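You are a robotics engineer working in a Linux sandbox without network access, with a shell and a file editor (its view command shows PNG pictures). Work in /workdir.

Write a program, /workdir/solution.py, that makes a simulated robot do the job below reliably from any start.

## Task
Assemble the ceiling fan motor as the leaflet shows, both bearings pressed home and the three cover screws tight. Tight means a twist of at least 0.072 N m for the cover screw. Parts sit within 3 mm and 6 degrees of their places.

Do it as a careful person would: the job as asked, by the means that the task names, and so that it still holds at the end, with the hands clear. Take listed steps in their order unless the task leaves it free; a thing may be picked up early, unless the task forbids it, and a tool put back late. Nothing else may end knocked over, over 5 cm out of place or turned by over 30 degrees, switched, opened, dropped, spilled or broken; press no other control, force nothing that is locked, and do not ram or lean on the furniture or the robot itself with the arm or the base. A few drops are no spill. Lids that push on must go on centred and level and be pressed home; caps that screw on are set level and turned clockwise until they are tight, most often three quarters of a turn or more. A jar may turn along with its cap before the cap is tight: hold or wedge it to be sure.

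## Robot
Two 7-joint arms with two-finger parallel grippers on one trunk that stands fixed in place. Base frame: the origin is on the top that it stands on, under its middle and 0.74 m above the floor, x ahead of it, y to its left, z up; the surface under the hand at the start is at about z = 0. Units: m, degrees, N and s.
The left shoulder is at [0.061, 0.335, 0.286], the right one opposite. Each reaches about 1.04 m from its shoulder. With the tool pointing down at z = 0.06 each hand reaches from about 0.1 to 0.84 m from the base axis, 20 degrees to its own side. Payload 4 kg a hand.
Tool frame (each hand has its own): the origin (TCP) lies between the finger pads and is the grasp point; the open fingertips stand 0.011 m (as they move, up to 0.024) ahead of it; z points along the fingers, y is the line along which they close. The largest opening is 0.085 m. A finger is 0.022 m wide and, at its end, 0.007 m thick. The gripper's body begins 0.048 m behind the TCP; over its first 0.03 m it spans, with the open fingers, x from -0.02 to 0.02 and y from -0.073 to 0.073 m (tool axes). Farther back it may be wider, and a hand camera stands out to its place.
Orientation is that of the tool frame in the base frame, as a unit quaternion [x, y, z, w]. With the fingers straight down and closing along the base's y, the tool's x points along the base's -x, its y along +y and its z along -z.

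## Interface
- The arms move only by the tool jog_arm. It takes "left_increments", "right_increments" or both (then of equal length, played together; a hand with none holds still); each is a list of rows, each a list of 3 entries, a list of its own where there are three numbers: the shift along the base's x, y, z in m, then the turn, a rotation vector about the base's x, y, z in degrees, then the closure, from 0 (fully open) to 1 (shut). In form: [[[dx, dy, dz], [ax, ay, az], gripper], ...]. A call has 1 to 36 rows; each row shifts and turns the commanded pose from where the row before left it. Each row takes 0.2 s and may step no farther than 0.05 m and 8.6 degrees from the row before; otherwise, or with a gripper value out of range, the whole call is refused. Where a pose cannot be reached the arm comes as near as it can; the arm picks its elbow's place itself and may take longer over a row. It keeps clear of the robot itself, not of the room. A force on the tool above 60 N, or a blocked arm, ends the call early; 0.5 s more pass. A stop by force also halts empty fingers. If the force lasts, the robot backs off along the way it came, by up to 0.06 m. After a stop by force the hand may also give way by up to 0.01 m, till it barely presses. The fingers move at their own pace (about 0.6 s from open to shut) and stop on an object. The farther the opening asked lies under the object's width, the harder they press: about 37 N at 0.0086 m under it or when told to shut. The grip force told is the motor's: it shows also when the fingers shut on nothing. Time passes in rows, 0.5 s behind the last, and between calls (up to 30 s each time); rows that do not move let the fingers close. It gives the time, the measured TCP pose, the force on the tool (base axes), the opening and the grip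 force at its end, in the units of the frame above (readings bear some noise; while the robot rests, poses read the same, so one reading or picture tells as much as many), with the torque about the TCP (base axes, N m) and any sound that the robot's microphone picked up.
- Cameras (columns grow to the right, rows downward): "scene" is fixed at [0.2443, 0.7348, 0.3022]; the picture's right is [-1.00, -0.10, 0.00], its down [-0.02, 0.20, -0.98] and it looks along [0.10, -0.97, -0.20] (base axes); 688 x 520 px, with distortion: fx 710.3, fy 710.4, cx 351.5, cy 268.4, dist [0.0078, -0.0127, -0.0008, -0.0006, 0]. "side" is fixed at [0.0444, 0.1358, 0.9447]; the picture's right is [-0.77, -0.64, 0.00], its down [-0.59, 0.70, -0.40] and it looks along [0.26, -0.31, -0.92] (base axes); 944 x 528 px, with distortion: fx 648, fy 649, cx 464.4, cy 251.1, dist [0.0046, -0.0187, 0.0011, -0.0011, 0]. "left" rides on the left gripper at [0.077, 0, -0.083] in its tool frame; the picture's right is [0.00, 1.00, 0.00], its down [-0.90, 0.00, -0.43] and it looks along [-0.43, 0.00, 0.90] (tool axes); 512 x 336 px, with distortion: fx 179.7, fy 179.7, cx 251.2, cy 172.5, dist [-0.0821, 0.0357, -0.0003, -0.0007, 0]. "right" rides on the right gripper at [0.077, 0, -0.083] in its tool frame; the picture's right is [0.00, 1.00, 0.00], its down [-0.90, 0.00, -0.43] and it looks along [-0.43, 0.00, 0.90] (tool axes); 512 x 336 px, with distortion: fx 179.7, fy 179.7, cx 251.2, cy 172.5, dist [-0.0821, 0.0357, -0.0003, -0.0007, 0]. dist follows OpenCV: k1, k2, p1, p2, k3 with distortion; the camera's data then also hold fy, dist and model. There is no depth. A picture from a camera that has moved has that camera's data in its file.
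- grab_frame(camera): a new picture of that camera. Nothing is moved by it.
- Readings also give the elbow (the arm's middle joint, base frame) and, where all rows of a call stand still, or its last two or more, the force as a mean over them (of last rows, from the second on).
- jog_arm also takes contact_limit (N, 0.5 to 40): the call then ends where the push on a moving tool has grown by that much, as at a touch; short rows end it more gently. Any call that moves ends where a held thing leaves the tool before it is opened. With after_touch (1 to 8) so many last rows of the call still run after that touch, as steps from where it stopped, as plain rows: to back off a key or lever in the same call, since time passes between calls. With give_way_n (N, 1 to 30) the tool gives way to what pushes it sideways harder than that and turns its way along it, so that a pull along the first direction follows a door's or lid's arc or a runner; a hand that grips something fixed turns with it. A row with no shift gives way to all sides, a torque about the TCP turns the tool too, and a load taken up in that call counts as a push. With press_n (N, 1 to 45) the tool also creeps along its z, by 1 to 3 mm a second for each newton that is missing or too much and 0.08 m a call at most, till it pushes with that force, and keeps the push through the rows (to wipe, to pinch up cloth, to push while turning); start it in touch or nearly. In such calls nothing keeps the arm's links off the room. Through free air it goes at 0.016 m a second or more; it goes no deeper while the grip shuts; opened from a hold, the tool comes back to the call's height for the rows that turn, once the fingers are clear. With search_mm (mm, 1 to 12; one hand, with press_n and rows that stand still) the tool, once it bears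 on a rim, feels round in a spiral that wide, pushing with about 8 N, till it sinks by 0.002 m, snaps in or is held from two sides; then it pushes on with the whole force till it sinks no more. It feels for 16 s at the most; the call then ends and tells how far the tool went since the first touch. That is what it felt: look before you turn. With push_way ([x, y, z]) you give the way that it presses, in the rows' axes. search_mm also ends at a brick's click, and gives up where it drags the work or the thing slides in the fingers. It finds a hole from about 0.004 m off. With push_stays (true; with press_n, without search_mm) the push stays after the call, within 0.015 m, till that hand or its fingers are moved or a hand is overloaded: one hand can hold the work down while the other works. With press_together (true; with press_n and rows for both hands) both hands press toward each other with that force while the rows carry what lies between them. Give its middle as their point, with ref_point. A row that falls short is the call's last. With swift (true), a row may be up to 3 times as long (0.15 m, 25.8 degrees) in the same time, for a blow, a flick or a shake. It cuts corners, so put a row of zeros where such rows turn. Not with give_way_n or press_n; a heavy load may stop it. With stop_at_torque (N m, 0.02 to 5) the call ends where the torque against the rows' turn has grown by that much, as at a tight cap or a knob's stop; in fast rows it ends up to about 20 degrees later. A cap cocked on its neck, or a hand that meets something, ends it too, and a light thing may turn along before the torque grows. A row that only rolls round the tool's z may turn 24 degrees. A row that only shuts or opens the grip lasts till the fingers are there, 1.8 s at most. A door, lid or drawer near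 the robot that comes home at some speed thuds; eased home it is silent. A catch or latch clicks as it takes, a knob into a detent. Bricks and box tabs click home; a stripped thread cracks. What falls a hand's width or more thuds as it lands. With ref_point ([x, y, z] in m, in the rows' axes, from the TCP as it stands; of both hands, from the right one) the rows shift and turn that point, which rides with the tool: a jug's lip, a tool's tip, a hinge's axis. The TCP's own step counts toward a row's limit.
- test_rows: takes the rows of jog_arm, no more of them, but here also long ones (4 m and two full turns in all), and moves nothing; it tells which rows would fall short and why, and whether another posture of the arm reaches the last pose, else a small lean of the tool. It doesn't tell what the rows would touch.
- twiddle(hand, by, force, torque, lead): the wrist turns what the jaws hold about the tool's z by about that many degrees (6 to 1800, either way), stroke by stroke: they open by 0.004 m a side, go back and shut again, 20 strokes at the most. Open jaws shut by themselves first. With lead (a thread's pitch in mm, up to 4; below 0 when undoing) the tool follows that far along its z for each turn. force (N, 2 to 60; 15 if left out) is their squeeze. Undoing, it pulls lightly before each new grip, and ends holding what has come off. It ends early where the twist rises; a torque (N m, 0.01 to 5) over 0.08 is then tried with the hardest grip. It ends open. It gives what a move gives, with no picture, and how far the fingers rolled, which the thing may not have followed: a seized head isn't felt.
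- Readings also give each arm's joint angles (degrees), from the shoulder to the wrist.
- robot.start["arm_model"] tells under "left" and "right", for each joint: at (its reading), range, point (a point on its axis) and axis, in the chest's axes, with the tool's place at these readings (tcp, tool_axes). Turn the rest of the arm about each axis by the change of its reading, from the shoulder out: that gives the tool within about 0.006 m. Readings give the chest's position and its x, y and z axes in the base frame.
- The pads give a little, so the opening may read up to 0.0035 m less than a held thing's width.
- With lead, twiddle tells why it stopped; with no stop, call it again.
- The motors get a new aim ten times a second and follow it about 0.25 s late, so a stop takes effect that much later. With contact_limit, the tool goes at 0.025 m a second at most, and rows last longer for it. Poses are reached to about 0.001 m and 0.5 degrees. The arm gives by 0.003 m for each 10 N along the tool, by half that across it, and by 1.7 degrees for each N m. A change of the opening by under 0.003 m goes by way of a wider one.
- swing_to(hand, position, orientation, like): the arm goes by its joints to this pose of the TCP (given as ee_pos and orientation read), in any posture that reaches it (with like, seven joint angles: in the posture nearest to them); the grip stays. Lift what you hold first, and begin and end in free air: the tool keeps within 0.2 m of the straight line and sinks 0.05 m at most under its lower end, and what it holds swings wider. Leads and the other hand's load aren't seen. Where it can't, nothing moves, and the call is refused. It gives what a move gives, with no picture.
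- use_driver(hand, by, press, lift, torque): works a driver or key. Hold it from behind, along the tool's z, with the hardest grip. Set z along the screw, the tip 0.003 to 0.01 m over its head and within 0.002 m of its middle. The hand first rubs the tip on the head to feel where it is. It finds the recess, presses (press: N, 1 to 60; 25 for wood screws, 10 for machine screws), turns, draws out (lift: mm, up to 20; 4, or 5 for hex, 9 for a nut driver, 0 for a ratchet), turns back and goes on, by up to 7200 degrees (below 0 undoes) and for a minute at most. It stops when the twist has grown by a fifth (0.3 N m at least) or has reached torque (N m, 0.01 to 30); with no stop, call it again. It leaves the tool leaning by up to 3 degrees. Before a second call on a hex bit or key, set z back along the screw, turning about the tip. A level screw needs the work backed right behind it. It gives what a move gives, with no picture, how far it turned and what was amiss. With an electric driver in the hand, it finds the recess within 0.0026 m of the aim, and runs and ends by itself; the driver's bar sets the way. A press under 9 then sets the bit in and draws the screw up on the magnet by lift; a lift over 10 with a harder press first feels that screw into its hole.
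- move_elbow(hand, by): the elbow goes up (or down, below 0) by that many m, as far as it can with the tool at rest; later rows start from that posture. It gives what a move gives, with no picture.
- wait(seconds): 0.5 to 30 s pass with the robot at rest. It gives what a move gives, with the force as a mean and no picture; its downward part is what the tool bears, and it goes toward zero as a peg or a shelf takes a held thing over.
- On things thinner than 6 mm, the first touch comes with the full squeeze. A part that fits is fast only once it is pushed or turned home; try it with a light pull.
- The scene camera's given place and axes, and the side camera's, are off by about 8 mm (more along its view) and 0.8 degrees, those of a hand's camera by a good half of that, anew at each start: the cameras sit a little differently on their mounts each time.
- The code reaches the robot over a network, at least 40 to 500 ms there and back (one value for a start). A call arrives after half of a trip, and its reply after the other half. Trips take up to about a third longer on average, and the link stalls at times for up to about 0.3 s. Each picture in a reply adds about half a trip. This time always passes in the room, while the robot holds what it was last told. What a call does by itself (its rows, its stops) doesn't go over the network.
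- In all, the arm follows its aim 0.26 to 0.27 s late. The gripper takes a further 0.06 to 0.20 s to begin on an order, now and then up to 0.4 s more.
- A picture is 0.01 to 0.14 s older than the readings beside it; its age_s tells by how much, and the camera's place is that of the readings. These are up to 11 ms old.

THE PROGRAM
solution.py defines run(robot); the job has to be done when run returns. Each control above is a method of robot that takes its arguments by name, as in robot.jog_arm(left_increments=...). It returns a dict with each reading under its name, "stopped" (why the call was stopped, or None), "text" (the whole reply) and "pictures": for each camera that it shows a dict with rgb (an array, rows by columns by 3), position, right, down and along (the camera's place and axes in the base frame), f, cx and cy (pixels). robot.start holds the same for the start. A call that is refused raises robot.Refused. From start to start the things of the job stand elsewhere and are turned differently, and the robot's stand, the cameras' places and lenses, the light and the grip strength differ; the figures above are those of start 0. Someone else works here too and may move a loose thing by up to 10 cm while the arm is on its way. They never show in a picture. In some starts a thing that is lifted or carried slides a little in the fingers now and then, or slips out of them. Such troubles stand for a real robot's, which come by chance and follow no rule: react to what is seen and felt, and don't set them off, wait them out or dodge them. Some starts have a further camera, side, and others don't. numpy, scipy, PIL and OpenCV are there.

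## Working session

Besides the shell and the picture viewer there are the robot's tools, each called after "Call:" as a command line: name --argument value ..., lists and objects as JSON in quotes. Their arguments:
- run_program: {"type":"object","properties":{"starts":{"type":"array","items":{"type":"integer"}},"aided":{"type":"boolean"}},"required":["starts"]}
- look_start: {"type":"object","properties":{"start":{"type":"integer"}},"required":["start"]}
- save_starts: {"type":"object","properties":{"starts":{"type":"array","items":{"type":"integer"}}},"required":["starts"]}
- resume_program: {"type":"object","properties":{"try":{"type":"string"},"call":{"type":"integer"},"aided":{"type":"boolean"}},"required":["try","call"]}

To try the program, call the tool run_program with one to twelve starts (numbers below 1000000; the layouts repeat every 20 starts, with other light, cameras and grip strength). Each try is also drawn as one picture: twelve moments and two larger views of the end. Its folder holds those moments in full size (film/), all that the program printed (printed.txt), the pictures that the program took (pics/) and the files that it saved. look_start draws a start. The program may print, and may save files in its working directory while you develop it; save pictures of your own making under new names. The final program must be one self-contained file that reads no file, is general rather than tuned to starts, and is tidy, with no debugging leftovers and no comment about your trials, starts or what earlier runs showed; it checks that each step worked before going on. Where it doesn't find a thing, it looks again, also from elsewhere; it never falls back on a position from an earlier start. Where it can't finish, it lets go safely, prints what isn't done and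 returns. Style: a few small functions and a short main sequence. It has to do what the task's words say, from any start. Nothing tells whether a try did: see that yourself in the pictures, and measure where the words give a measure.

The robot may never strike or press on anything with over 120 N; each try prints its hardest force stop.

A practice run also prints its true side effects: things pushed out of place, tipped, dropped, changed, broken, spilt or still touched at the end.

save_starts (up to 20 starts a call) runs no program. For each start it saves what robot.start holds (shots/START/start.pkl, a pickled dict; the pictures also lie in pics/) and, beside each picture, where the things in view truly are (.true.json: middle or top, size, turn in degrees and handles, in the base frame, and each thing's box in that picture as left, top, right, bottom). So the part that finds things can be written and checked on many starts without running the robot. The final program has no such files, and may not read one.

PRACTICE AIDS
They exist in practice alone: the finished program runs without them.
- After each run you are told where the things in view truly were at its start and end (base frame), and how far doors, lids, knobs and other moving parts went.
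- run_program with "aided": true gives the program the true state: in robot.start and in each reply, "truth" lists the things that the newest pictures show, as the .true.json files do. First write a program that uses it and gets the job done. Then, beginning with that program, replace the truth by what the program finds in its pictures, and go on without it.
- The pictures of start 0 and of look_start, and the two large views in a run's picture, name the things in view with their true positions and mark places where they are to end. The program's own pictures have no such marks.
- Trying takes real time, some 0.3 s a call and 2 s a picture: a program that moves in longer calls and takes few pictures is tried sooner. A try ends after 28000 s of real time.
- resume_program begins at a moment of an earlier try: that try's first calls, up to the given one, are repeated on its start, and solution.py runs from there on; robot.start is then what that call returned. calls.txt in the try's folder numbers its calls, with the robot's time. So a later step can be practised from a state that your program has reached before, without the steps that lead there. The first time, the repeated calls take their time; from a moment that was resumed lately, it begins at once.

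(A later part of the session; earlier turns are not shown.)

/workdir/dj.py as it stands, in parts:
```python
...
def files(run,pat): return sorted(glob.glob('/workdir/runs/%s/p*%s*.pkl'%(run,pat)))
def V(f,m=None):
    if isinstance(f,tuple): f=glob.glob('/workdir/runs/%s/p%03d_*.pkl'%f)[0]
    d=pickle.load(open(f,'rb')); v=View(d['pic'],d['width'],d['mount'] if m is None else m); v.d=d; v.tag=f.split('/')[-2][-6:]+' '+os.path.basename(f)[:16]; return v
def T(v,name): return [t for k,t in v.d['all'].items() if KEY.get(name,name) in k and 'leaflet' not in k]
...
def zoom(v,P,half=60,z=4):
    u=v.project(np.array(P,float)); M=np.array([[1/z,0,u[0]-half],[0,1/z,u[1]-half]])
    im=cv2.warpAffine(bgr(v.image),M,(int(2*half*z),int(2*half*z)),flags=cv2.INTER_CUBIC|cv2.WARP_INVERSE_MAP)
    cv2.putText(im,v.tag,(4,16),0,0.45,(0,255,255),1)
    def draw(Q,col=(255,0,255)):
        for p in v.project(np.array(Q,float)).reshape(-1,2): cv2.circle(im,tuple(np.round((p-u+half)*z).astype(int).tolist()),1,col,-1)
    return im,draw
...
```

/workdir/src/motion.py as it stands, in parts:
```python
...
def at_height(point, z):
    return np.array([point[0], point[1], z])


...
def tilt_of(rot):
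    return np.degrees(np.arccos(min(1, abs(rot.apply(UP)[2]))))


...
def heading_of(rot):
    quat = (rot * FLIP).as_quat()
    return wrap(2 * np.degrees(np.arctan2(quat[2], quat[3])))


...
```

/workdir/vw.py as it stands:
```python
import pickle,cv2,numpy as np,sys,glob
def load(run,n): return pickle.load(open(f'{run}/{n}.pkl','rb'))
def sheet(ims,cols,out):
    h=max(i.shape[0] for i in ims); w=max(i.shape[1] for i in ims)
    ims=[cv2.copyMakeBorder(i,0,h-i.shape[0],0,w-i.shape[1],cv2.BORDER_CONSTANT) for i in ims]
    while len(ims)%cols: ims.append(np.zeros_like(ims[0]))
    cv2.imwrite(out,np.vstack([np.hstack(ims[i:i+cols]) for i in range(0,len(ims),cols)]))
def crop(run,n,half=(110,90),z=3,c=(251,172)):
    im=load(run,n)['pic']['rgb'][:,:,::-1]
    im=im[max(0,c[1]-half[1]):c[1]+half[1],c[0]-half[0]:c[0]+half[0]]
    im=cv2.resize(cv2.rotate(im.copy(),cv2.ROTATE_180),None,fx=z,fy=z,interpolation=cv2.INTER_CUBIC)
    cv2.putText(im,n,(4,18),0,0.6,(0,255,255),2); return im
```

Call:
run_program --starts '[0,22,39,23,24,26,27,30,32,34,37,38]' --aided true

```text
start 0: the program ran to its end; ended at 1203 s after 562 calls; force stops 0; side effects: none; picture: runs/015_start0/film.png
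truly, at the start (base frame, m): rotor ring middle [0.251, -0.306, 0.009], turned 102.0 degrees; wound stator middle [0.43, -0.264, 0.061], turned -81.0 degrees; upper motor cover middle [0.415, 0.145, 0.021], turned -70.0 degrees; grey dust seal middle [0.231, -0.133, 0.005], turned 180.0 degrees; small black bearing middle [0.201, 0.006, 0.005], turned 68.0 degrees; large red bearing middle [0.187, 0.086, 0.006], turned 75.0 degrees; cover screw middle [0.505, -0.035, 0.041], turned -90.0 degrees; cover screw middle [0.505, -0.065, 0.041], turned -90.0 degrees; cover screw middle [0.505, -0.095, 0.041], turned -90.0 degrees; yellow screwdriver middle [0.505, -0.128, 0.083], turned -90.0 degrees; stator block middle [0.43, -0.264, 0.008], turned -81.0 degrees; ceiling fan motor leaflet middle [0.637, -0.08, 0.133], turned -90.0 degrees; lower motor cover middle [0.36, -0.08, 0.018], turned -90.0 degrees; yellow sleeve middle [0.32, 0.31, 0.03], turned -90.0 degrees; black sleeve middle [0.32, 0.35, 0.03], turned -90.0 degrees; shielded bearing middle [0.44, 0.4, 0.005], turned -90.0 degrees
truly, at the end (base frame, m): rotor ring middle [0.359, -0.08, 0.036], turned 71.0 degrees; wound stator middle [0.358, -0.08, 0.066], turned -56.0 degrees; upper motor cover middle [0.358, -0.08, 0.057], turned -91.0 degrees; grey dust seal middle [0.358, -0.08, 0.083], turned -166.0 degrees; small black bearing middle [0.359, -0.08, 0.013], turned 37.0 degrees; large red bearing middle [0.358, -0.08, 0.06], turned 46.0 degrees; cover screw middle [0.285, -0.079, 0.038], turned -23.0 degrees; cover screw middle [0.395, -0.145, 0.038], turned 105.0 degrees; cover screw middle [0.396, -0.017, 0.038], turned -142.0 degrees; lower motor cover middle [0.359, -0.08, 0.018], turned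 -91.0 degrees; yellow screwdriver middle [0.536, -0.158, 0.014], turned 0.0 degrees; stator block middle [0.428, -0.265, 0.008], turned -81.0 degrees; ceiling fan motor leaflet middle [0.641, -0.08, 0.133], turned -90.0 degrees; yellow sleeve middle [0.32, 0.31, 0.03], turned -90.0 degrees; large stator middle [0.36, 0.57, 0.061], turned -90.0 degrees; black sleeve middle [0.32, 0.35, 0.03], turned -90.0 degrees
all done
t 1202.8 real 2346

start 22: the program ran to its end; ended at 186 s after 137 calls; force stops 0; side effects: none; picture: runs/015_start22/film.png
truly, at the start (base frame, m): rotor ring middle [0.187, -0.592, 0.009], turned 164.0 degrees; wound stator middle [0.459, -0.609, 0.056], turned -86.0 degrees; upper motor cover middle [0.423, -0.142, 0.021], turned -79.0 degrees; grey dust seal middle [0.151, -0.381, 0.005], turned 120.0 degrees; small black bearing middle [0.288, -0.184, 0.005], turned 179.0 degrees; large red bearing middle [0.207, -0.23, 0.006], turned -36.0 degrees; cover screw middle [0.505, -0.335, 0.041], turned -90.0 degrees; cover screw middle [0.505, -0.365, 0.041], turned -90.0 degrees; cover screw middle [0.505, -0.395, 0.041], turned -90.0 degrees; yellow sleeve middle [0.32, 0.01, 0.03], turned -90.0 degrees; yellow screwdriver middle [0.505, -0.428, 0.083], turned -90.0 degrees; black sleeve middle [0.32, 0.05, 0.03], turned -90.0 degrees; red sleeve middle [0.32, 0.09, 0.03], turned -90.0 degrees; sleeve rack middle [0.32, 0.07, 0.014], turned -90.0 degrees; blue sleeve middle [0.32, 0.13, 0.03], turned -90.0 degrees; stator block middle [0.473, -0.518, 0.008], turned -91.0 degrees
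truly, at the end (base frame, m): rotor ring middle [0.187, -0.592, 0.009], turned 164.0 degrees; wound stator middle [0.459, -0.609, 0.056], turned -86.0 degrees; upper motor cover middle [0.423, -0.142, 0.021], turned -79.0 degrees; grey dust seal middle [0.151, -0.381, 0.005], turned 120.0 degrees; small black bearing middle [0.29, -0.185, 0.005], turned 180.0 degrees; large red bearing middle [0.207, -0.23, 0.006], turned -36.0 degrees; cover screw middle [0.505, -0.335, 0.041], turned -90.0 degrees; cover screw middle [0.505, -0.365, 0.041], turned -90.0 degrees; cover screw middle [0.505, -0.395, 0.041], turned -90.0 degrees; yellow sleeve middle [0.32, 0.01, 0.03], turned -90.0 degrees; lower motor cover middle [0.36, -0.38, 0.018], turned -90.0 degrees; black sleeve middle [0.32, 0.05, 0.03], turned -90.0 degrees; sleeve rack middle [0.32, 0.07, 0.014], turned -90.0 degrees; red sleeve middle [0.32, 0.09, 0.03], turned -90.0 degrees; blue sleeve middle [0.32, 0.13, 0.03], turned -90.0 degrees; yellow screwdriver middle [0.505, -0.428, 0.083], turned -90.0 degrees
! put_in the small black bearing has slid in the fingers | ! put_in the small black bearing has slid in the fingers | ! put_in the small black bearing has slid in the fingers | FAILED the small black bearing has slid in the fingers
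t 185.6 real 315

start 39: the program ran to its end; ended at 752 s after 482 calls; force stops 0; side effects: none; picture: runs/015_start39/film.png
truly, at the start (base frame, m): rotor ring middle [0.186, -0.22, 0.009], turned -89.0 degrees; wound stator middle [0.427, -0.358, 0.056], turned -18.0 degrees; upper motor cover middle [0.424, 0.181, 0.021], turned -90.0 degrees; grey dust seal middle [0.294, 0.043, 0.005], turned -101.0 degrees; small black bearing middle [0.237, -0.116, 0.005], turned 12.0 degrees; large red bearing middle [0.21, 0.115, 0.006], turned 38.0 degrees; cover screw middle [0.505, -0.035, 0.041], turned -90.0 degrees; cover screw middle [0.505, -0.065, 0.041], turned -90.0 degrees; cover screw middle [0.505, -0.095, 0.041], turned -90.0 degrees; yellow screwdriver middle [0.505, -0.128, 0.083], turned -90.0 degrees; ceiling fan motor leaflet middle [0.637, -0.073, 0.133], turned -89.0 degrees; stator block middle [0.475, -0.291, 0.008], turned -89.0 degrees; lower motor cover middle [0.36, -0.08, 0.018], turned -90.0 degrees; yellow sleeve middle [0.32, 0.31, 0.03], turned -90.0 degrees; black sleeve middle [0.32, 0.35, 0.03], turned -90.0 degrees
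truly, at the end (base frame, m): rotor ring middle [0.361, -0.08, 0.036], turned -105.0 degrees; wound stator middle [0.361, -0.08, 0.066], turned -10.0 degrees; upper motor cover middle [0.361, -0.08, 0.057], turned -95.0 degrees; grey dust seal middle [0.294, 0.043, 0.005], turned -101.0 degrees; small black bearing middle [0.361, -0.08, 0.013], turned 67.0 degrees; large red bearing middle [0.361, -0.08, 0.06], turned 4.0 degrees; cover screw middle [0.287, -0.074, 0.043], turned -23.0 degrees; cover screw middle [0.393, -0.146, 0.043], turned 115.0 degrees; cover screw middle [0.403, -0.018, 0.043], turned -123.0 degrees; yellow screwdriver middle [0.505, -0.128, 0.083], turned -90.0 degrees; ceiling fan motor leaflet middle [0.637, -0.073, 0.133], turned -89.0 degrees; lower motor cover middle [0.361, -0.08, 0.018], turned -94.0 degrees; stator block middle [0.475, -0.291, 0.008], turned -89.0 degrees; large stator middle [0.36, 0.57, 0.061], turned -90.0 degrees; wedge rack middle [0.32, 0.77, 0.008], turned -90.0 degrees
! put_in the small black bearing has slid in the fingers | FAILED the screwdriver does not show clearly
t 751.7 real 1375

start 23: the program ran to its end; ended at 699 s after 486 calls; force stops 0; side effects: fm driver is still touched; picture: runs/015_start23/film.png
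truly, at the start (base frame, m): rotor ring middle [0.57, -0.62, 0.009], turned 57.0 degrees; wound stator middle [0.703, -0.347, 0.056], turned -118.0 degrees; upper motor cover middle [0.375, -0.161, 0.021], turned 57.0 degrees; grey dust seal middle [0.591, -0.449, 0.005], turned -77.0 degrees; small black bearing middle [0.345, -0.43, 0.005], turned 101.0 degrees; large red bearing middle [0.439, -0.487, 0.006], turned -173.0 degrees; cover screw middle [0.594, -0.162, 0.041], turned -45.0 degrees; cover screw middle [0.615, -0.184, 0.041], turned -45.0 degrees; cover screw middle [0.636, -0.205, 0.041], turned -45.0 degrees; yellow sleeve middle [0.219, -0.049, 0.03], turned -45.0 degrees; black sleeve middle [0.191, -0.021, 0.03], turned -45.0 degrees; red sleeve middle [0.163, 0.007, 0.03], turned -45.0 degrees; sleeve rack middle [0.177, -0.007, 0.014], turned -45.0 degrees; shielded bearing middle [0.24, 0.099, 0.005], turned -45.0 degrees; blue sleeve middle [0.134, 0.035, 0.03], turned -45.0 degrees; lower motor cover middle [0.523, -0.297, 0.018], turned -45.0 degrees
truly, at the end (base frame, m): rotor ring middle [0.523, -0.296, 0.036], turned 90.0 degrees; wound stator middle [0.524, -0.295, 0.066], turned -122.0 degrees; upper motor cover middle [0.524, -0.296, 0.057], turned 76.0 degrees; grey dust seal middle [0.591, -0.449, 0.005], turned -77.0 degrees; small black bearing middle [0.524, -0.295, 0.013], turned 116.0 degrees; large red bearing middle [0.524, -0.295, 0.059], turned -158.0 degrees; cover screw middle [0.472, -0.349, 0.042], turned -136.0 degrees; cover screw middle [0.595, -0.314, 0.043], turned 170.0 degrees; cover screw middle [0.503, -0.224, 0.043], turned -72.0 degrees; yellow screwdriver middle [0.472, -0.35, 0.126], turned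 137.0 degrees; lower motor cover middle [0.524, -0.295, 0.018], turned -44.0 degrees; stator block middle [0.752, -0.395, 0.008], turned -39.0 degrees; ceiling fan motor leaflet middle [0.708, -0.094, 0.133], turned -45.0 degrees; stator leaflet middle [0.257, 0.356, 0.133], turned -45.0 degrees; yellow sleeve middle [0.219, -0.049, 0.03], turned -45.0 degrees
! pick the stator has slid in the fingers | ! drive a screw does not come tight: the bit has found no recess | FAILED a screw does not come tight: the bit has found no recess
t 698.8 real 1182

start 24: the program ran to its end; ended at 707 s after 465 calls; force stops 0; side effects: fm driver is still touched; picture: runs/015_start24/film.png
truly, at the start (base frame, m): rotor ring middle [0.263, -0.294, 0.009], turned -158.0 degrees; wound stator middle [0.472, -0.374, 0.056], turned -107.0 degrees; upper motor cover middle [0.369, 0.144, 0.021], turned -82.0 degrees; grey dust seal middle [0.102, -0.246, 0.005], turned 139.0 degrees; small black bearing middle [0.159, 0.043, 0.005], turned -87.0 degrees; large red bearing middle [0.229, -0.145, 0.006], turned -35.0 degrees; cover screw middle [0.505, -0.035, 0.041], turned -90.0 degrees; cover screw middle [0.505, -0.065, 0.041], turned -90.0 degrees; cover screw middle [0.505, -0.095, 0.041], turned -90.0 degrees; yellow screwdriver middle [0.505, -0.128, 0.083], turned -90.0 degrees; ceiling fan motor leaflet middle [0.633, -0.068, 0.133], turned -90.0 degrees; stator block middle [0.45, -0.29, 0.008], turned -90.0 degrees; lower motor cover middle [0.36, -0.08, 0.018], turned -90.0 degrees; yellow sleeve middle [0.32, 0.31, 0.03], turned -90.0 degrees; black sleeve middle [0.32, 0.35, 0.03], turned -90.0 degrees; shielded bearing middle [0.44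, 0.4, 0.005], turned -90.0 degrees
truly, at the end (base frame, m): rotor ring middle [0.359, -0.082, 0.036], turned -158.0 degrees; wound stator middle [0.359, -0.081, 0.066], turned -7.0 degrees; upper motor cover middle [0.359, -0.081, 0.057], turned -91.0 degrees; grey dust seal middle [0.102, -0.246, 0.005], turned 139.0 degrees; small black bearing middle [0.36, -0.081, 0.013], turned -103.0 degrees; large red bearing middle [0.359, -0.081, 0.06], turned -20.0 degrees; cover screw middle [0.286, -0.08, 0.041], turned 98.0 degrees; cover screw middle [0.396, -0.146, 0.043], turned 118.0 degrees; cover screw middle [0.397, -0.018, 0.043], turned -142.0 degrees; yellow screwdriver middle [0.287, -0.08, 0.127], turned 177.0 degrees; lower motor cover middle [0.36, -0.081, 0.018], turned -91.0 degrees; stator block middle [0.45, -0.29, 0.008], turned -90.0 degrees; ceiling fan motor leaflet middle [0.633, -0.068, 0.133], turned -90.0 degrees; yellow sleeve middle [0.32, 0.31, 0.03], turned -90.0 degrees; large stator middle [0.36, 0.57, 0.061], turned -90.0 degrees; wedge rack middle [0.32, 0.77, 0.008], turned -90.0 degrees
! drive a screw does not come tight: the bit has found no recess | FAILED a screw does not come tight: the bit has found no recess
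t 707.2 real 1178

start 26: the program ran to its end; ended at 892 s after 493 calls; force stops 0; side effects: fm driver is still touched; picture: runs/015_start26/film.png
truly, at the start (base frame, m): rotor ring middle [0.518, -0.592, 0.009], turned -89.0 degrees; wound stator middle [0.765, -0.431, 0.056], turned 93.0 degrees; upper motor cover middle [0.409, -0.138, 0.021], turned -137.0 degrees; grey dust seal middle [0.375, -0.49, 0.005], turned -91.0 degrees; small black bearing middle [0.212, -0.141, 0.005], turned 47.0 degrees; large red bearing middle [0.276, -0.241, 0.006], turned -9.0 degrees; cover screw middle [0.594, -0.163, 0.041], turned -45.0 degrees; cover screw middle [0.615, -0.184, 0.041], turned -45.0 degrees; cover screw middle [0.636, -0.205, 0.041], turned -45.0 degrees; ceiling fan motor leaflet middle [0.715, -0.098, 0.133], turned -44.0 degrees; yellow screwdriver middle [0.66, -0.228, 0.083], turned -45.0 degrees; yellow sleeve middle [0.219, -0.049, 0.03], turned -45.0 degrees; lower motor cover middle [0.523, -0.297, 0.018], turned -45.0 degrees; black sleeve middle [0.191, -0.021, 0.03], turned -45.0 degrees; shielded bearing middle [0.24, 0.099, 0.005], turned -45.0 degrees; red sleeve middle [0.163, 0.007, 0.03], turned -45.0 degrees
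truly, at the end (base frame, m): rotor ring middle [0.523, -0.296, 0.036], turned -56.0 degrees; wound stator middle [0.523, -0.296, 0.066], turned 132.0 degrees; upper motor cover middle [0.523, -0.296, 0.057], turned -163.0 degrees; grey dust seal middle [0.375, -0.49, 0.005], turned -91.0 degrees; small black bearing middle [0.523, -0.296, 0.013], turned -60.0 degrees; large red bearing middle [0.523, -0.296, 0.06], turned -36.0 degrees; cover screw middle [0.473, -0.352, 0.043], turned 46.0 degrees; cover screw middle [0.595, -0.312, 0.043], turned 166.0 degrees; cover screw middle [0.501, -0.225, 0.043], turned -79.0 degrees; yellow screwdriver middle [0.468, -0.345, 0.121], turned 71.0 degrees; lower motor cover middle [0.523, -0.296, 0.018], turned -43.0 degrees; stator block middle [0.714, -0.366, 0.008], turned -44.0 degrees; ceiling fan motor leaflet middle [0.715, -0.098, 0.133], turned -44.0 degrees; stator leaflet middle [0.257, 0.356, 0.133], turned -45.0 degrees; yellow sleeve middle [0.219, -0.049, 0.03], turned -45.0 degrees
! put_in stopped in row 8 (right hand): the held thing left the tool; the commanded pose is now the measured one | ! drive a screw does not come tight: the bit has found no recess | FAILED a screw does not come tight: the bit has found no recess
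t 891.6 real 1617

start 27: the program ran to its end; ended at 527 s after 356 calls; force stops 0; side effects: fm screw is still touched; picture: runs/015_start27/film.png
truly, at the start (base frame, m): rotor ring middle [0.172, -0.599, 0.009], turned -20.0 degrees; wound stator middle [0.437, -0.606, 0.061], turned -104.0 degrees; upper motor cover middle [0.363, -0.123, 0.021], turned -84.0 degrees; grey dust seal middle [0.178, -0.37, 0.005], turned -19.0 degrees; small black bearing middle [0.191, -0.255, 0.005], turned 157.0 degrees; large red bearing middle [0.181, -0.124, 0.006], turned 11.0 degrees; cover screw middle [0.505, -0.335, 0.041], turned -90.0 degrees; cover screw middle [0.505, -0.365, 0.041], turned -90.0 degrees; cover screw middle [0.505, -0.395, 0.041], turned -90.0 degrees; yellow screwdriver middle [0.505, -0.428, 0.083], turned -90.0 degrees; ceiling fan motor leaflet middle [0.637, -0.38, 0.133], turned -90.0 degrees; stator block middle [0.437, -0.606, 0.008], turned -104.0 degrees; lower motor cover middle [0.36, -0.38, 0.018], turned -90.0 degrees; yellow sleeve middle [0.32, 0.01, 0.03], turned -90.0 degrees; black sleeve middle [0.32, 0.05, 0.03], turned -90.0 degrees; red sleeve middle [0.32, 0.09, 0.03], turned -90.0 degrees
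truly, at the end (base frame, m): rotor ring middle [0.36, -0.38, 0.036], turned 41.0 degrees; wound stator middle [0.36, -0.38, 0.066], turned -91.0 degrees; upper motor cover middle [0.36, -0.379, 0.057], turned -90.0 degrees; grey dust seal middle [0.178, -0.37, 0.005], turned -19.0 degrees; small black bearing middle [0.36, -0.38, 0.013], turned -173.0 degrees; large red bearing middle [0.36, -0.38, 0.06], turned -34.0 degrees; cover screw middle [0.506, -0.31, 0.153], turned -90.0 degrees; cover screw middle [0.505, -0.365, 0.041], turned -90.0 degrees; cover screw middle [0.505, -0.395, 0.041], turned -90.0 degrees; yellow screwdriver middle [0.505, -0.428, 0.083], turned -90.0 degrees; ceiling fan motor leaflet middle [0.637, -0.38, 0.133], turned -90.0 degrees; lower motor cover middle [0.36, -0.38, 0.018], turned -90.0 degrees; stator block middle [0.437, -0.603, 0.008], turned -104.0 degrees; yellow sleeve middle [0.32, 0.01, 0.03], turned -90.0 degrees; black sleeve middle [0.32, 0.05, 0.03], turned -90.0 degrees; shielded bearing middle [0.44, 0.1, 0.005], turned -90.0 degrees
! set_screw no pose of the hand reaches it | FAILED no pose of the hand reaches it
t 527.2 real 749

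start 30: the program ran to its end; ended at 906 s after 493 calls; force stops 0; side effects: fm driver is still touched; picture: runs/015_start30/film.png
truly, at the start (base frame, m): rotor ring middle [0.269, -0.289, 0.009], turned -93.0 degrees; wound stator middle [0.444, -0.37, 0.056], turned -137.0 degrees; upper motor cover middle [0.431, 0.129, 0.021], turned 85.0 degrees; grey dust seal middle [0.149, -0.131, 0.005], turned 115.0 degrees; small black bearing middle [0.245, 0.244, 0.005], turned -71.0 degrees; large red bearing middle [0.262, 0.046, 0.006], turned 60.0 degrees; cover screw middle [0.505, -0.035, 0.041], turned -90.0 degrees; cover screw middle [0.505, -0.065, 0.041], turned -90.0 degrees; cover screw middle [0.505, -0.095, 0.041], turned -90.0 degrees; yellow screwdriver middle [0.505, -0.128, 0.083], turned -90.0 degrees; ceiling fan motor leaflet middle [0.638, -0.077, 0.133], turned -90.0 degrees; stator block middle [0.45, -0.29, 0.008], turned -90.0 degrees; lower motor cover middle [0.36, -0.08, 0.018], turned -90.0 degrees; yellow sleeve middle [0.32, 0.31, 0.03], turned -90.0 degrees; black sleeve middle [0.32, 0.35, 0.03], turned -90.0 degrees; red sleeve middle [0.32, 0.39, 0.03], turned -90.0 degrees
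truly, at the end (base frame, m): rotor ring middle [0.361, -0.079, 0.036], turned -33.0 degrees; wound stator middle [0.36, -0.079, 0.066], turned -7.0 degrees; upper motor cover middle [0.361, -0.079, 0.057], turned 29.0 degrees; grey dust seal middle [0.149, -0.131, 0.005], turned 115.0 degrees; small black bearing middle [0.36, -0.079, 0.013], turned -101.0 degrees; large red bearing middle [0.36, -0.079, 0.06], turned -15.0 degrees; cover screw middle [0.286, -0.079, 0.039], turned 156.0 degrees; cover screw middle [0.397, -0.144, 0.043], turned 119.0 degrees; cover screw middle [0.398, -0.015, 0.043], turned -70.0 degrees; yellow screwdriver middle [0.282, -0.085, 0.125], turned -179.0 degrees; lower motor cover middle [0.36, -0.079, 0.018], turned -90.0 degrees; stator block middle [0.45, -0.29, 0.008], turned -90.0 degrees; ceiling fan motor leaflet middle [0.638, -0.077, 0.133], turned -90.0 degrees; large stator middle [0.36, 0.57, 0.061], turned -90.0 degrees; yellow sleeve middle [0.32, 0.31, 0.03], turned -90.0 degrees; wedge rack middle [0.32, 0.77, 0.008], turned -90.0 degrees
! put_in stopped in row 9 (right hand): the held thing left the tool; the commanded pose is now the measured one | ! drive a screw does not come tight: the bit has found no recess | FAILED a screw does not come tight: the bit has found no recess
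t 905.6 real 1484

start 32: the program ran to its end; ended at 747 s after 475 calls; force stops 0; side effects: fm driver is still touched; picture: runs/015_start32/film.png
truly, at the start (base frame, m): rotor ring middle [0.236, -0.296, 0.009], turned -176.0 degrees; wound stator middle [0.412, -0.309, 0.056], turned 176.0 degrees; upper motor cover middle [0.367, 0.162, 0.021], turned -178.0 degrees; grey dust seal middle [0.139, -0.133, 0.005], turned 1.0 degrees; small black bearing middle [0.187, 0.049, 0.005], turned 10.0 degrees; large red bearing middle [0.121, 0.116, 0.006], turned 130.0 degrees; cover screw middle [0.505, -0.035, 0.041], turned -90.0 degrees; cover screw middle [0.505, -0.065, 0.041], turned -90.0 degrees; cover screw middle [0.505, -0.095, 0.041], turned -90.0 degrees; yellow screwdriver middle [0.505, -0.128, 0.083], turned -90.0 degrees; stator block middle [0.47, -0.272, 0.008], turned -116.0 degrees; lower motor cover middle [0.36, -0.08, 0.018], turned -90.0 degrees; ceiling fan motor leaflet middle [0.637, -0.08, 0.133], turned -90.0 degrees; yellow sleeve middle [0.32, 0.31, 0.03], turned -90.0 degrees; black sleeve middle [0.32, 0.35, 0.03], turned -90.0 degrees
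truly, at the end (base frame, m): rotor ring middle [0.361, -0.08, 0.036], turned -129.0 degrees; wound stator middle [0.361, -0.081, 0.066], turned -159.0 degrees; upper motor cover middle [0.362, -0.081, 0.057], turned 151.0 degrees; grey dust seal middle [0.139, -0.133, 0.005], turned 1.0 degrees; small black bearing middle [0.361, -0.081, 0.013], turned 14.0 degrees; large red bearing middle [0.361, -0.081, 0.06], turned 86.0 degrees; cover screw middle [0.287, -0.082, 0.043], turned -48.0 degrees; cover screw middle [0.398, -0.144, 0.043], turned 120.0 degrees; cover screw middle [0.397, -0.016, 0.043], turned -88.0 degrees; yellow screwdriver middle [0.287, -0.072, 0.126], turned 175.0 degrees; lower motor cover middle [0.361, -0.081, 0.018], turned -89.0 degrees; stator block middle [0.47, -0.272, 0.008], turned -116.0 degrees; ceiling fan motor leaflet middle [0.637, -0.08, 0.133], turned -90.0 degrees; yellow sleeve middle [0.32, 0.31, 0.03], turned -90.0 degrees; large stator middle [0.36, 0.57, 0.061], turned -90.0 degrees; wedge rack middle [0.32, 0.77, 0.008], turned -90.0 degrees
! pick the fingers missed the small black bearing | ! drive a screw does not come tight: it turns freely and follows no thread | FAILED a screw does not come tight: it turns freely and follows no thread
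t 746.7 real 1321

start 34: the program ran to its end; ended at 181 s after 127 calls; force stops 0; side effects: none; picture: runs/015_start34/film.png
truly, at the start (base frame, m): rotor ring middle [0.508, -0.631, 0.009], turned 58.0 degrees; wound stator middle [0.813, -0.441, 0.056], turned 111.0 degrees; upper motor cover middle [0.393, -0.111, 0.021], turned -33.0 degrees; grey dust seal middle [0.555, -0.432, 0.005], turned 126.0 degrees; small black bearing middle [0.392, -0.402, 0.005], turned -70.0 degrees; large red bearing middle [0.201, -0.241, 0.006], turned 157.0 degrees; lower motor cover middle [0.523, -0.297, 0.018], turned -45.0 degrees; yellow screwdriver middle [0.66, -0.228, 0.083], turned -45.0 degrees; ceiling fan motor leaflet middle [0.719, -0.101, 0.133], turned -45.0 degrees; yellow sleeve middle [0.219, -0.049, 0.03], turned -45.0 degrees; black sleeve middle [0.191, -0.021, 0.03], turned -45.0 degrees; shielded bearing middle [0.24, 0.099, 0.005], turned -45.0 degrees; stator block middle [0.735, -0.381, 0.008], turned -45.0 degrees; red sleeve middle [0.163, 0.007, 0.03], turned -45.0 degrees
truly, at the end (base frame, m): rotor ring middle [0.511, -0.625, 0.009], turned 59.0 degrees; wound stator middle [0.813, -0.441, 0.056], turned 111.0 degrees; upper motor cover middle [0.393, -0.111, 0.021], turned -33.0 degrees; grey dust seal middle [0.555, -0.432, 0.005], turned 126.0 degrees; small black bearing middle [0.523, -0.297, 0.013], turned -69.0 degrees; large red bearing middle [0.201, -0.241, 0.006], turned 157.0 degrees; lower motor cover middle [0.523, -0.297, 0.018], turned -45.0 degrees; stator block middle [0.735, -0.381, 0.008], turned -45.0 degrees; yellow screwdriver middle [0.66, -0.228, 0.083], turned -45.0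 degrees; stator leaflet middle [0.257, 0.356, 0.133], turned -45.0 degrees
! pick the rotor ring has slid in the fingers | FAILED stopped in row 2 (right hand): the held thing left the tool; the commanded pose is now the measured one
t 180.8 real 311

start 37: the program ran to its end; ended at 1100 s after 487 calls; force stops 0; side effects: fm driver is still touched; picture: runs/015_start37/film.png
truly, at the start (base frame, m): rotor ring middle [0.456, -0.559, 0.009], turned -146.0 degrees; wound stator middle [0.717, -0.463, 0.058], turned 25.0 degrees; upper motor cover middle [0.374, -0.116, 0.021], turned -48.0 degrees; grey dust seal middle [0.407, -0.397, 0.005], turned 32.0 degrees; small black bearing middle [0.291, -0.273, 0.005], turned -140.0 degrees; large red bearing middle [0.309, -0.37, 0.006], turned -138.0 degrees; cover screw middle [0.594, -0.162, 0.041], turned -45.0 degrees; cover screw middle [0.615, -0.184, 0.041], turned -45.0 degrees; cover screw middle [0.636, -0.205, 0.041], turned -45.0 degrees; yellow screwdriver middle [0.66, -0.228, 0.083], turned -45.0 degrees; ceiling fan motor leaflet middle [0.719, -0.101, 0.133], turned -45.0 degrees; yellow sleeve middle [0.219, -0.049, 0.03], turned -45.0 degrees; lower motor cover middle [0.523, -0.297, 0.018], turned -45.0 degrees; black sleeve middle [0.191, -0.021, 0.03], turned -45.0 degrees; red sleeve middle [0.163, 0.007, 0.03], turned -45.0 degrees; shielded bearing middle [0.24, 0.099, 0.005], turned -45.0 degrees
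truly, at the end (base frame, m): rotor ring middle [0.524, -0.297, 0.036], turned -112.0 degrees; wound stator middle [0.524, -0.297, 0.066], turned 52.0 degrees; upper motor cover middle [0.524, -0.298, 0.057], turned -47.0 degrees; grey dust seal middle [0.407, -0.397, 0.005], turned 32.0 degrees; small black bearing middle [0.524, -0.297, 0.013], turned -152.0 degrees; large red bearing middle [0.524, -0.297, 0.06], turned -123.0 degrees; cover screw middle [0.471, -0.348, 0.038], turned 20.0 degrees; cover screw middle [0.595, -0.318, 0.038], turned -127.0 degrees; cover screw middle [0.506, -0.225, 0.043], turned -78.0 degrees; yellow screwdriver middle [0.593, -0.318, 0.123], turned 114.0 degrees; lower motor cover middle [0.524, -0.297, 0.018], turned -46.0 degrees; stator block middle [0.737, -0.375, 0.008], turned -46.0 degrees; ceiling fan motor leaflet middle [0.719, -0.101, 0.133], turned -45.0 degrees; stator leaflet middle [0.257, 0.356, 0.133], turned -45.0 degrees
! drive a screw does not come tight: the bit has found no recess | FAILED a screw does not come tight: the bit has found no recess
t 1099.8 real 2127

start 38: the program ran to its end; ended at 1119 s after 467 calls; force stops 0; side effects: fm driver is still touched; picture: runs/015_start38/film.png
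truly, at the start (base frame, m): rotor ring middle [0.284, -0.361, 0.009], turned 135.0 degrees; wound stator middle [0.459, -0.361, 0.061], turned -65.0 degrees; upper motor cover middle [0.407, 0.113, 0.021], turned 100.0 degrees; grey dust seal middle [0.498, -0.235, 0.005], turned -34.0 degrees; small black bearing middle [0.434, -0.255, 0.005], turned -79.0 degrees; large red bearing middle [0.202, 0.173, 0.006], turned -172.0 degrees; cover screw middle [0.505, -0.085, 0.041], turned -90.0 degrees; cover screw middle [0.505, -0.115, 0.041], turned -90.0 degrees; cover screw middle [0.505, -0.145, 0.041], turned -90.0 degrees; stator block middle [0.459, -0.361, 0.008], turned -65.0 degrees; yellow screwdriver middle [0.505, -0.178, 0.083], turned -90.0 degrees; ceiling fan motor leaflet middle [0.637, -0.13, 0.133], turned -90.0 degrees; lower motor cover middle [0.36, -0.13, 0.018], turned -90.0 degrees; yellow sleeve middle [0.32, 0.26, 0.03], turned -90.0 degrees; black sleeve middle [0.32, 0.3, 0.03], turned -90.0 degrees; shielded bearing middle [0.44, 0.35, 0.005], turned -90.0 degrees
truly, at the end (base frame, m): rotor ring middle [0.362, -0.13, 0.036], turned 165.0 degrees; wound stator middle [0.362, -0.13, 0.066], turned -29.0 degrees; upper motor cover middle [0.362, -0.13, 0.057], turned 29.0 degrees; grey dust seal middle [0.498, -0.235, 0.005], turned -34.0 degrees; small black bearing middle [0.361, -0.13, 0.013], turned -20.0 degrees; large red bearing middle [0.362, -0.13, 0.06], turned 142.0 degrees; cover screw middle [0.287, -0.128, 0.043], turned -12.0 degrees; cover screw middle [0.397, -0.195, 0.043], turned 87.0 degrees; cover screw middle [0.4, -0.066, 0.043], turned -121.0 degrees; yellow screwdriver middle [0.283, -0.099, 0.118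], turned -119.0 degrees; lower motor cover middle [0.361, -0.13, 0.018], turned -91.0 degrees; stator block middle [0.457, -0.36, 0.008], turned -65.0 degrees; ceiling fan motor leaflet middle [0.637, -0.13, 0.133], turned -90.0 degrees; yellow sleeve middle [0.32, 0.26, 0.03], turned -90.0 degrees; black sleeve middle [0.32, 0.3, 0.03], turned -90.0 degrees; large stator middle [0.36, 0.52, 0.061], turned -90.0 degrees
! drive a screw does not come tight: the bit has slid off the head | FAILED a screw does not come tight: the bit has slid off the head
t 1119.0 real 2076
```

```bash
cd /workdir; for s in 0 23 24 26 30 32 37 38; do echo "== $s"; sed -n '/fit_screws done/,$p' runs/015_start$s/log.txt | grep -v "p0[0-9][0-9]_\|fit_circles\|view_motor\|TROUBLE\|>>>\|=====" | sed 's/by=3600 press=10 lift=4 torque=0.13//; s/drive\/tighten\/run//; s/tighten\/run//; s/ F \[[^]]*\]//; s/  */ /g' | cut -c1-150 | head -$([ $s = 0 ] && echo 24 || echo 12); done
```

```text
== 0
 605.1 fit_handle [ 0.5007 -0.1178 0.004 ] err [-3.2 5.4 -0.7] tilt 3.6/2
 624.8 take_driver held [ 0.4 -0. 131. ] w 0.0260 err [-3.7 -0.7 -0.6] tilt 4.6/3
 630.4 aim miss [0.1 0.1 0.6]
 630.4 #470 [0.2832, -0.0778, 0.1822] w 0.026 {'turned': 607.0}
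 686.8 #471 [0.2831, -0.0787, 0.1799] w 0.026 {'turned': 1090.0}
 743.9 #472 [0.2839, -0.0773, 0.1729] w 0.026 the twist has grown {'turned': 482.0}
 773.7 drive held [ 1. 0.2 131. ] err [-0.8 0.2 0. ] tilt 0.0/0
 781.5 aim miss [-0.1 -0.1 0.2]
 781.5 #482 [0.394, -0.1421, 0.182] w 0.026 {'turned': 483.0}
 845.5 #483 [0.395, -0.1405, 0.1811] w 0.026 {'turned': 818.0}
 896.1 #484 [0.3954, -0.1417, 0.1737] w 0.026 the twist has grown {'turned': 730.0}
 943.3 drive held [ -0.5 -0.3 131. ] err [-0.5 -0.1 0. ] tilt 0.0/0
 953.0 aim miss [-0.5 -0.3 -0.2]
 953.0 #495 [0.3942, -0.0136, 0.1821] w 0.026 {'turned': 666.0}
1010.6 #496 [0.3957, -0.0146, 0.1807] w 0.026 {'turned': 817.0}
1058.6 #497 [0.3963, -0.0138, 0.1739] w 0.026 the twist has grown {'turned': 730.0}
1104.2 drive held [ -6.2 -0.2 130.7] err [-0.6 1. 0. ] tilt 0.0/0
1113.2 aim miss [ 0.5 0.6 -0.1]
1113.2 #509 move/sink/sink contac=4 [0.5086, -0.1176, 0.1709] w 0.026 row 7: touch {}
1115.2 sunk: foot [ 0.5007 -0.1186 0.0404] T [-0.01, 0.02, 0.01]
1115.2 #510 rest/insert/put_driver_back press_=10 search=4 [0.503, -0.119, 0.1264] w 0.026 row 3: it sank and bears again, or is held from two sides {
1132.7 sunk: foot [ 0.4864 -0.1205 0.0031] T [0.02, -0.03, 0.0]
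1132.7 insert screwdriver foot-target [-14.6 -1.2] z 0.0031
1149.8 find dust seal [ 0.231 -0.1322 0. ] err [-0. 0.8 0. ] tilt 0.0/0
== 23
 611.3 fit_handle [ 0.6551 -0.2381 0.004 ] err [-3.7 -4.7 -0.7] tilt 4.1/2
 630.5 take_driver held [ 1.1 0. 131.2] w 0.0251 err [ 0.2 1.9 18.7] tilt 4.9/4
 634.4 #485 move/aim/drive contac=5 [0.4695, -0.3511, 0.1994] w 0.0251 row 3: touch {}
 635.6 aim miss [-1.3 0.2 11.2]
 635.6 #486 [0.4712, -0.3514, 0.1979] w 0.0251 the bit has found no recess {'turned': 0.0}
== 24
 601.1 fit_handle [ 0.5021 -0.1268 0.004 ] err [-2.1 2.2 -0.5] tilt 0.8/2
 619.0 take_driver held [ -0.9 -0. 130.2] w 0.0261 err [-3.1 -0. 0. ] tilt 0.3/1
 625.6 aim miss [-0.1 -0.1 -0.5]
 625.6 #464 [0.2826, -0.0846, 0.1824] w 0.0261 {'turned': 231.0}
 685.7 #465 [0.2862, -0.0798, 0.1794] w 0.0256 the bit has found no recess {'turned': 0.0}
== 26
 794.8 fit_handle [ 0.654 -0.2372 0.004 ] err [-2.7 -4.4 -0.6] tilt 3.2/2
 818.9 take_driver held [ 0.3 0. 132.7] w 0.0256 err [-0.9 2.6 10.9] tilt 4.0/3
 828.3 aim miss [-0.1 0.2 -0.3]
 828.3 #493 [0.4683, -0.3456, 0.1858] w 0.0252 the bit has found no recess {'turned': 0.0}
== 30
 730.2 fit_handle [ 0.5035 -0.1235 0.004 ] err [-2.1 3. -0.5] tilt 1.1/2
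 753.1 take_driver held [ 0.9 -0. 131.7] w 0.0259 err [-3.3 -0.9 -0.4] tilt 1.8/1
 763.2 aim miss [0.2 0.2 0.4]
 763.2 #491 [0.2836, -0.0807, 0.184] w 0.0259 {'turned': 596.0}
 820.6 #492 [0.2835, -0.079, 0.1842] w 0.0259 {'turned': 754.0}
 880.2 #493 [0.2796, -0.086, 0.1774] w 0.0259 the bit has found no recess {'turned': 183.0}
== 32
 610.2 fit_handle [ 0.5005 -0.108 0.004 ] err [-3. 10. -1.2] tilt 7.4/2
 630.4 take_driver held [ -0.4 -0. 131.2] w 0.0261 err [-3.3 -1.4 1. ] tilt 8.8/7
 639.2 aim miss [ 0.7 0.5 -0.7]
 639.2 #474 [0.288, -0.0739, 0.1799] w 0.0255 {'turned': 353.0}
 696.9 #475 [0.2851, -0.0693, 0.1798] w 0.0255 it turns freely and follows no thread {'turned': 817.0}
== 37
 742.1 fit_handle [ 0.6564 -0.2393 0.004 ] err [-2.7 -4.8 -0.8] tilt 4.8/2
 761.1 take_driver held [ 1. 0. 131.7] w 0.0261 err [-1. 1.7 -0.7] tilt 5.6/4
 770.0 aim miss [ 0.1 -0.3 0.1]
 770.0 #472 [0.4699, -0.351, 0.1825] w 0.0261 {'turned': 746.0}
 829.1 #473 [0.4681, -0.3511, 0.1805] w 0.0261 {'turned': 818.0}
 876.9 #474 [0.4702, -0.3519, 0.1744] w 0.0258 the twist has grown {'turned': 656.0}
 920.3 drive held [ -3.9 1.2 131.5] err [-0.3 -1.2 0. ] tilt 0.0/0
 929.9 aim miss [-0.5 -0.5 -0.3]
 929.9 #485 [0.5923, -0.3206, 0.1818] w 0.0253 {'turned': 656.0}
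 988.0 #486 [0.5934, -0.3201, 0.1801] w 0.0253 {'turned': 819.0}
1035.5 #487 [0.5946, -0.3196, 0.1816] w 0.0253 the bit has found no recess {'turned': 473.0}
== 38
 780.5 fit_handle [ 0.497 -0.1579 0.004 ] err [-4.7 10.3 -1.2] tilt 7.6/2
 801.7 take_driver held [ -1.1 -0. 130.7] w 0.0259 err [-4.7 -1.7 1. ] tilt 8.9/7
 814.6 aim miss [-1. 0.4 -0.3]
 814.6 #462 [0.2859, -0.117, 0.1787] w 0.0259 {'turned': 766.0}
 877.8 #463 [0.2856, -0.1139, 0.1793] w 0.0259 {'turned': 818.0}
 933.3 #464 [0.286, -0.1098, 0.1804] w 0.0259 {'turned': 818.0}
 991.5 #465 [0.2851, -0.105, 0.1794] w 0.0259 {'turned': 816.0}
1046.6 #466 [0.2846, -0.1013, 0.1798] w 0.0259 {'turned': 817.0}
1103.5 #467 [0.281, -0.099, 0.1726] w 0.0259 the bit has slid off the head {'turned': 136.0}
```

```bash
cd /workdir && cat > a4.py <<'EOF'
from dj import *
ims=[]
for s in (32,23,39):
    for f in files('015_start%d'%s,'_take_driver')[:3]:
        v=V(f); t=T(v,'screwdriver')[0]; c=at_height(t['centre'],0.11)
        im,draw=zoom(v,c,60,2); draw([at_height(c,z) for z in np.arange(0.04,0.17,0.01)]); v.image=np.repeat(v.classes['yellow'][...,None]*255,3,-1); ims+=[im,zoom(v,c,60,2)[0]]
        print(s,v.eye-c,heading_of(v.tool_rot),tilt_of(v.tool_rot))
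sheet(ims,6,'v/a.png')
EOF
python a4.py
```

```text
32 [ 0.0355 -0.0868  0.1793] -64.81644123215882 9.758140039278466
32 [0.0917 0.039  0.1788] 24.97213793583785 9.907575741868426
32 [-0.0356  0.0964  0.1781] 114.9684124469278 9.79986129049713
23 [ 0.0154 -0.0828  0.1651] -78.75316172807142 9.752451606977893
23 [0.0864 0.0237 0.1642] 10.606963564172474 10.047217359441488
23 [-0.0209  0.0944  0.1651] 100.79558864802829 10.105773521447158
39 [ 0.0388 -0.0819  0.173 ] -65.2150094010353 9.814762017397632
39 [0.0838 0.0362 0.1703] 24.329877346302112 10.144181249768708
39 [-0.0364  0.084   0.1695] 114.75838616173735 10.179669372726266
```

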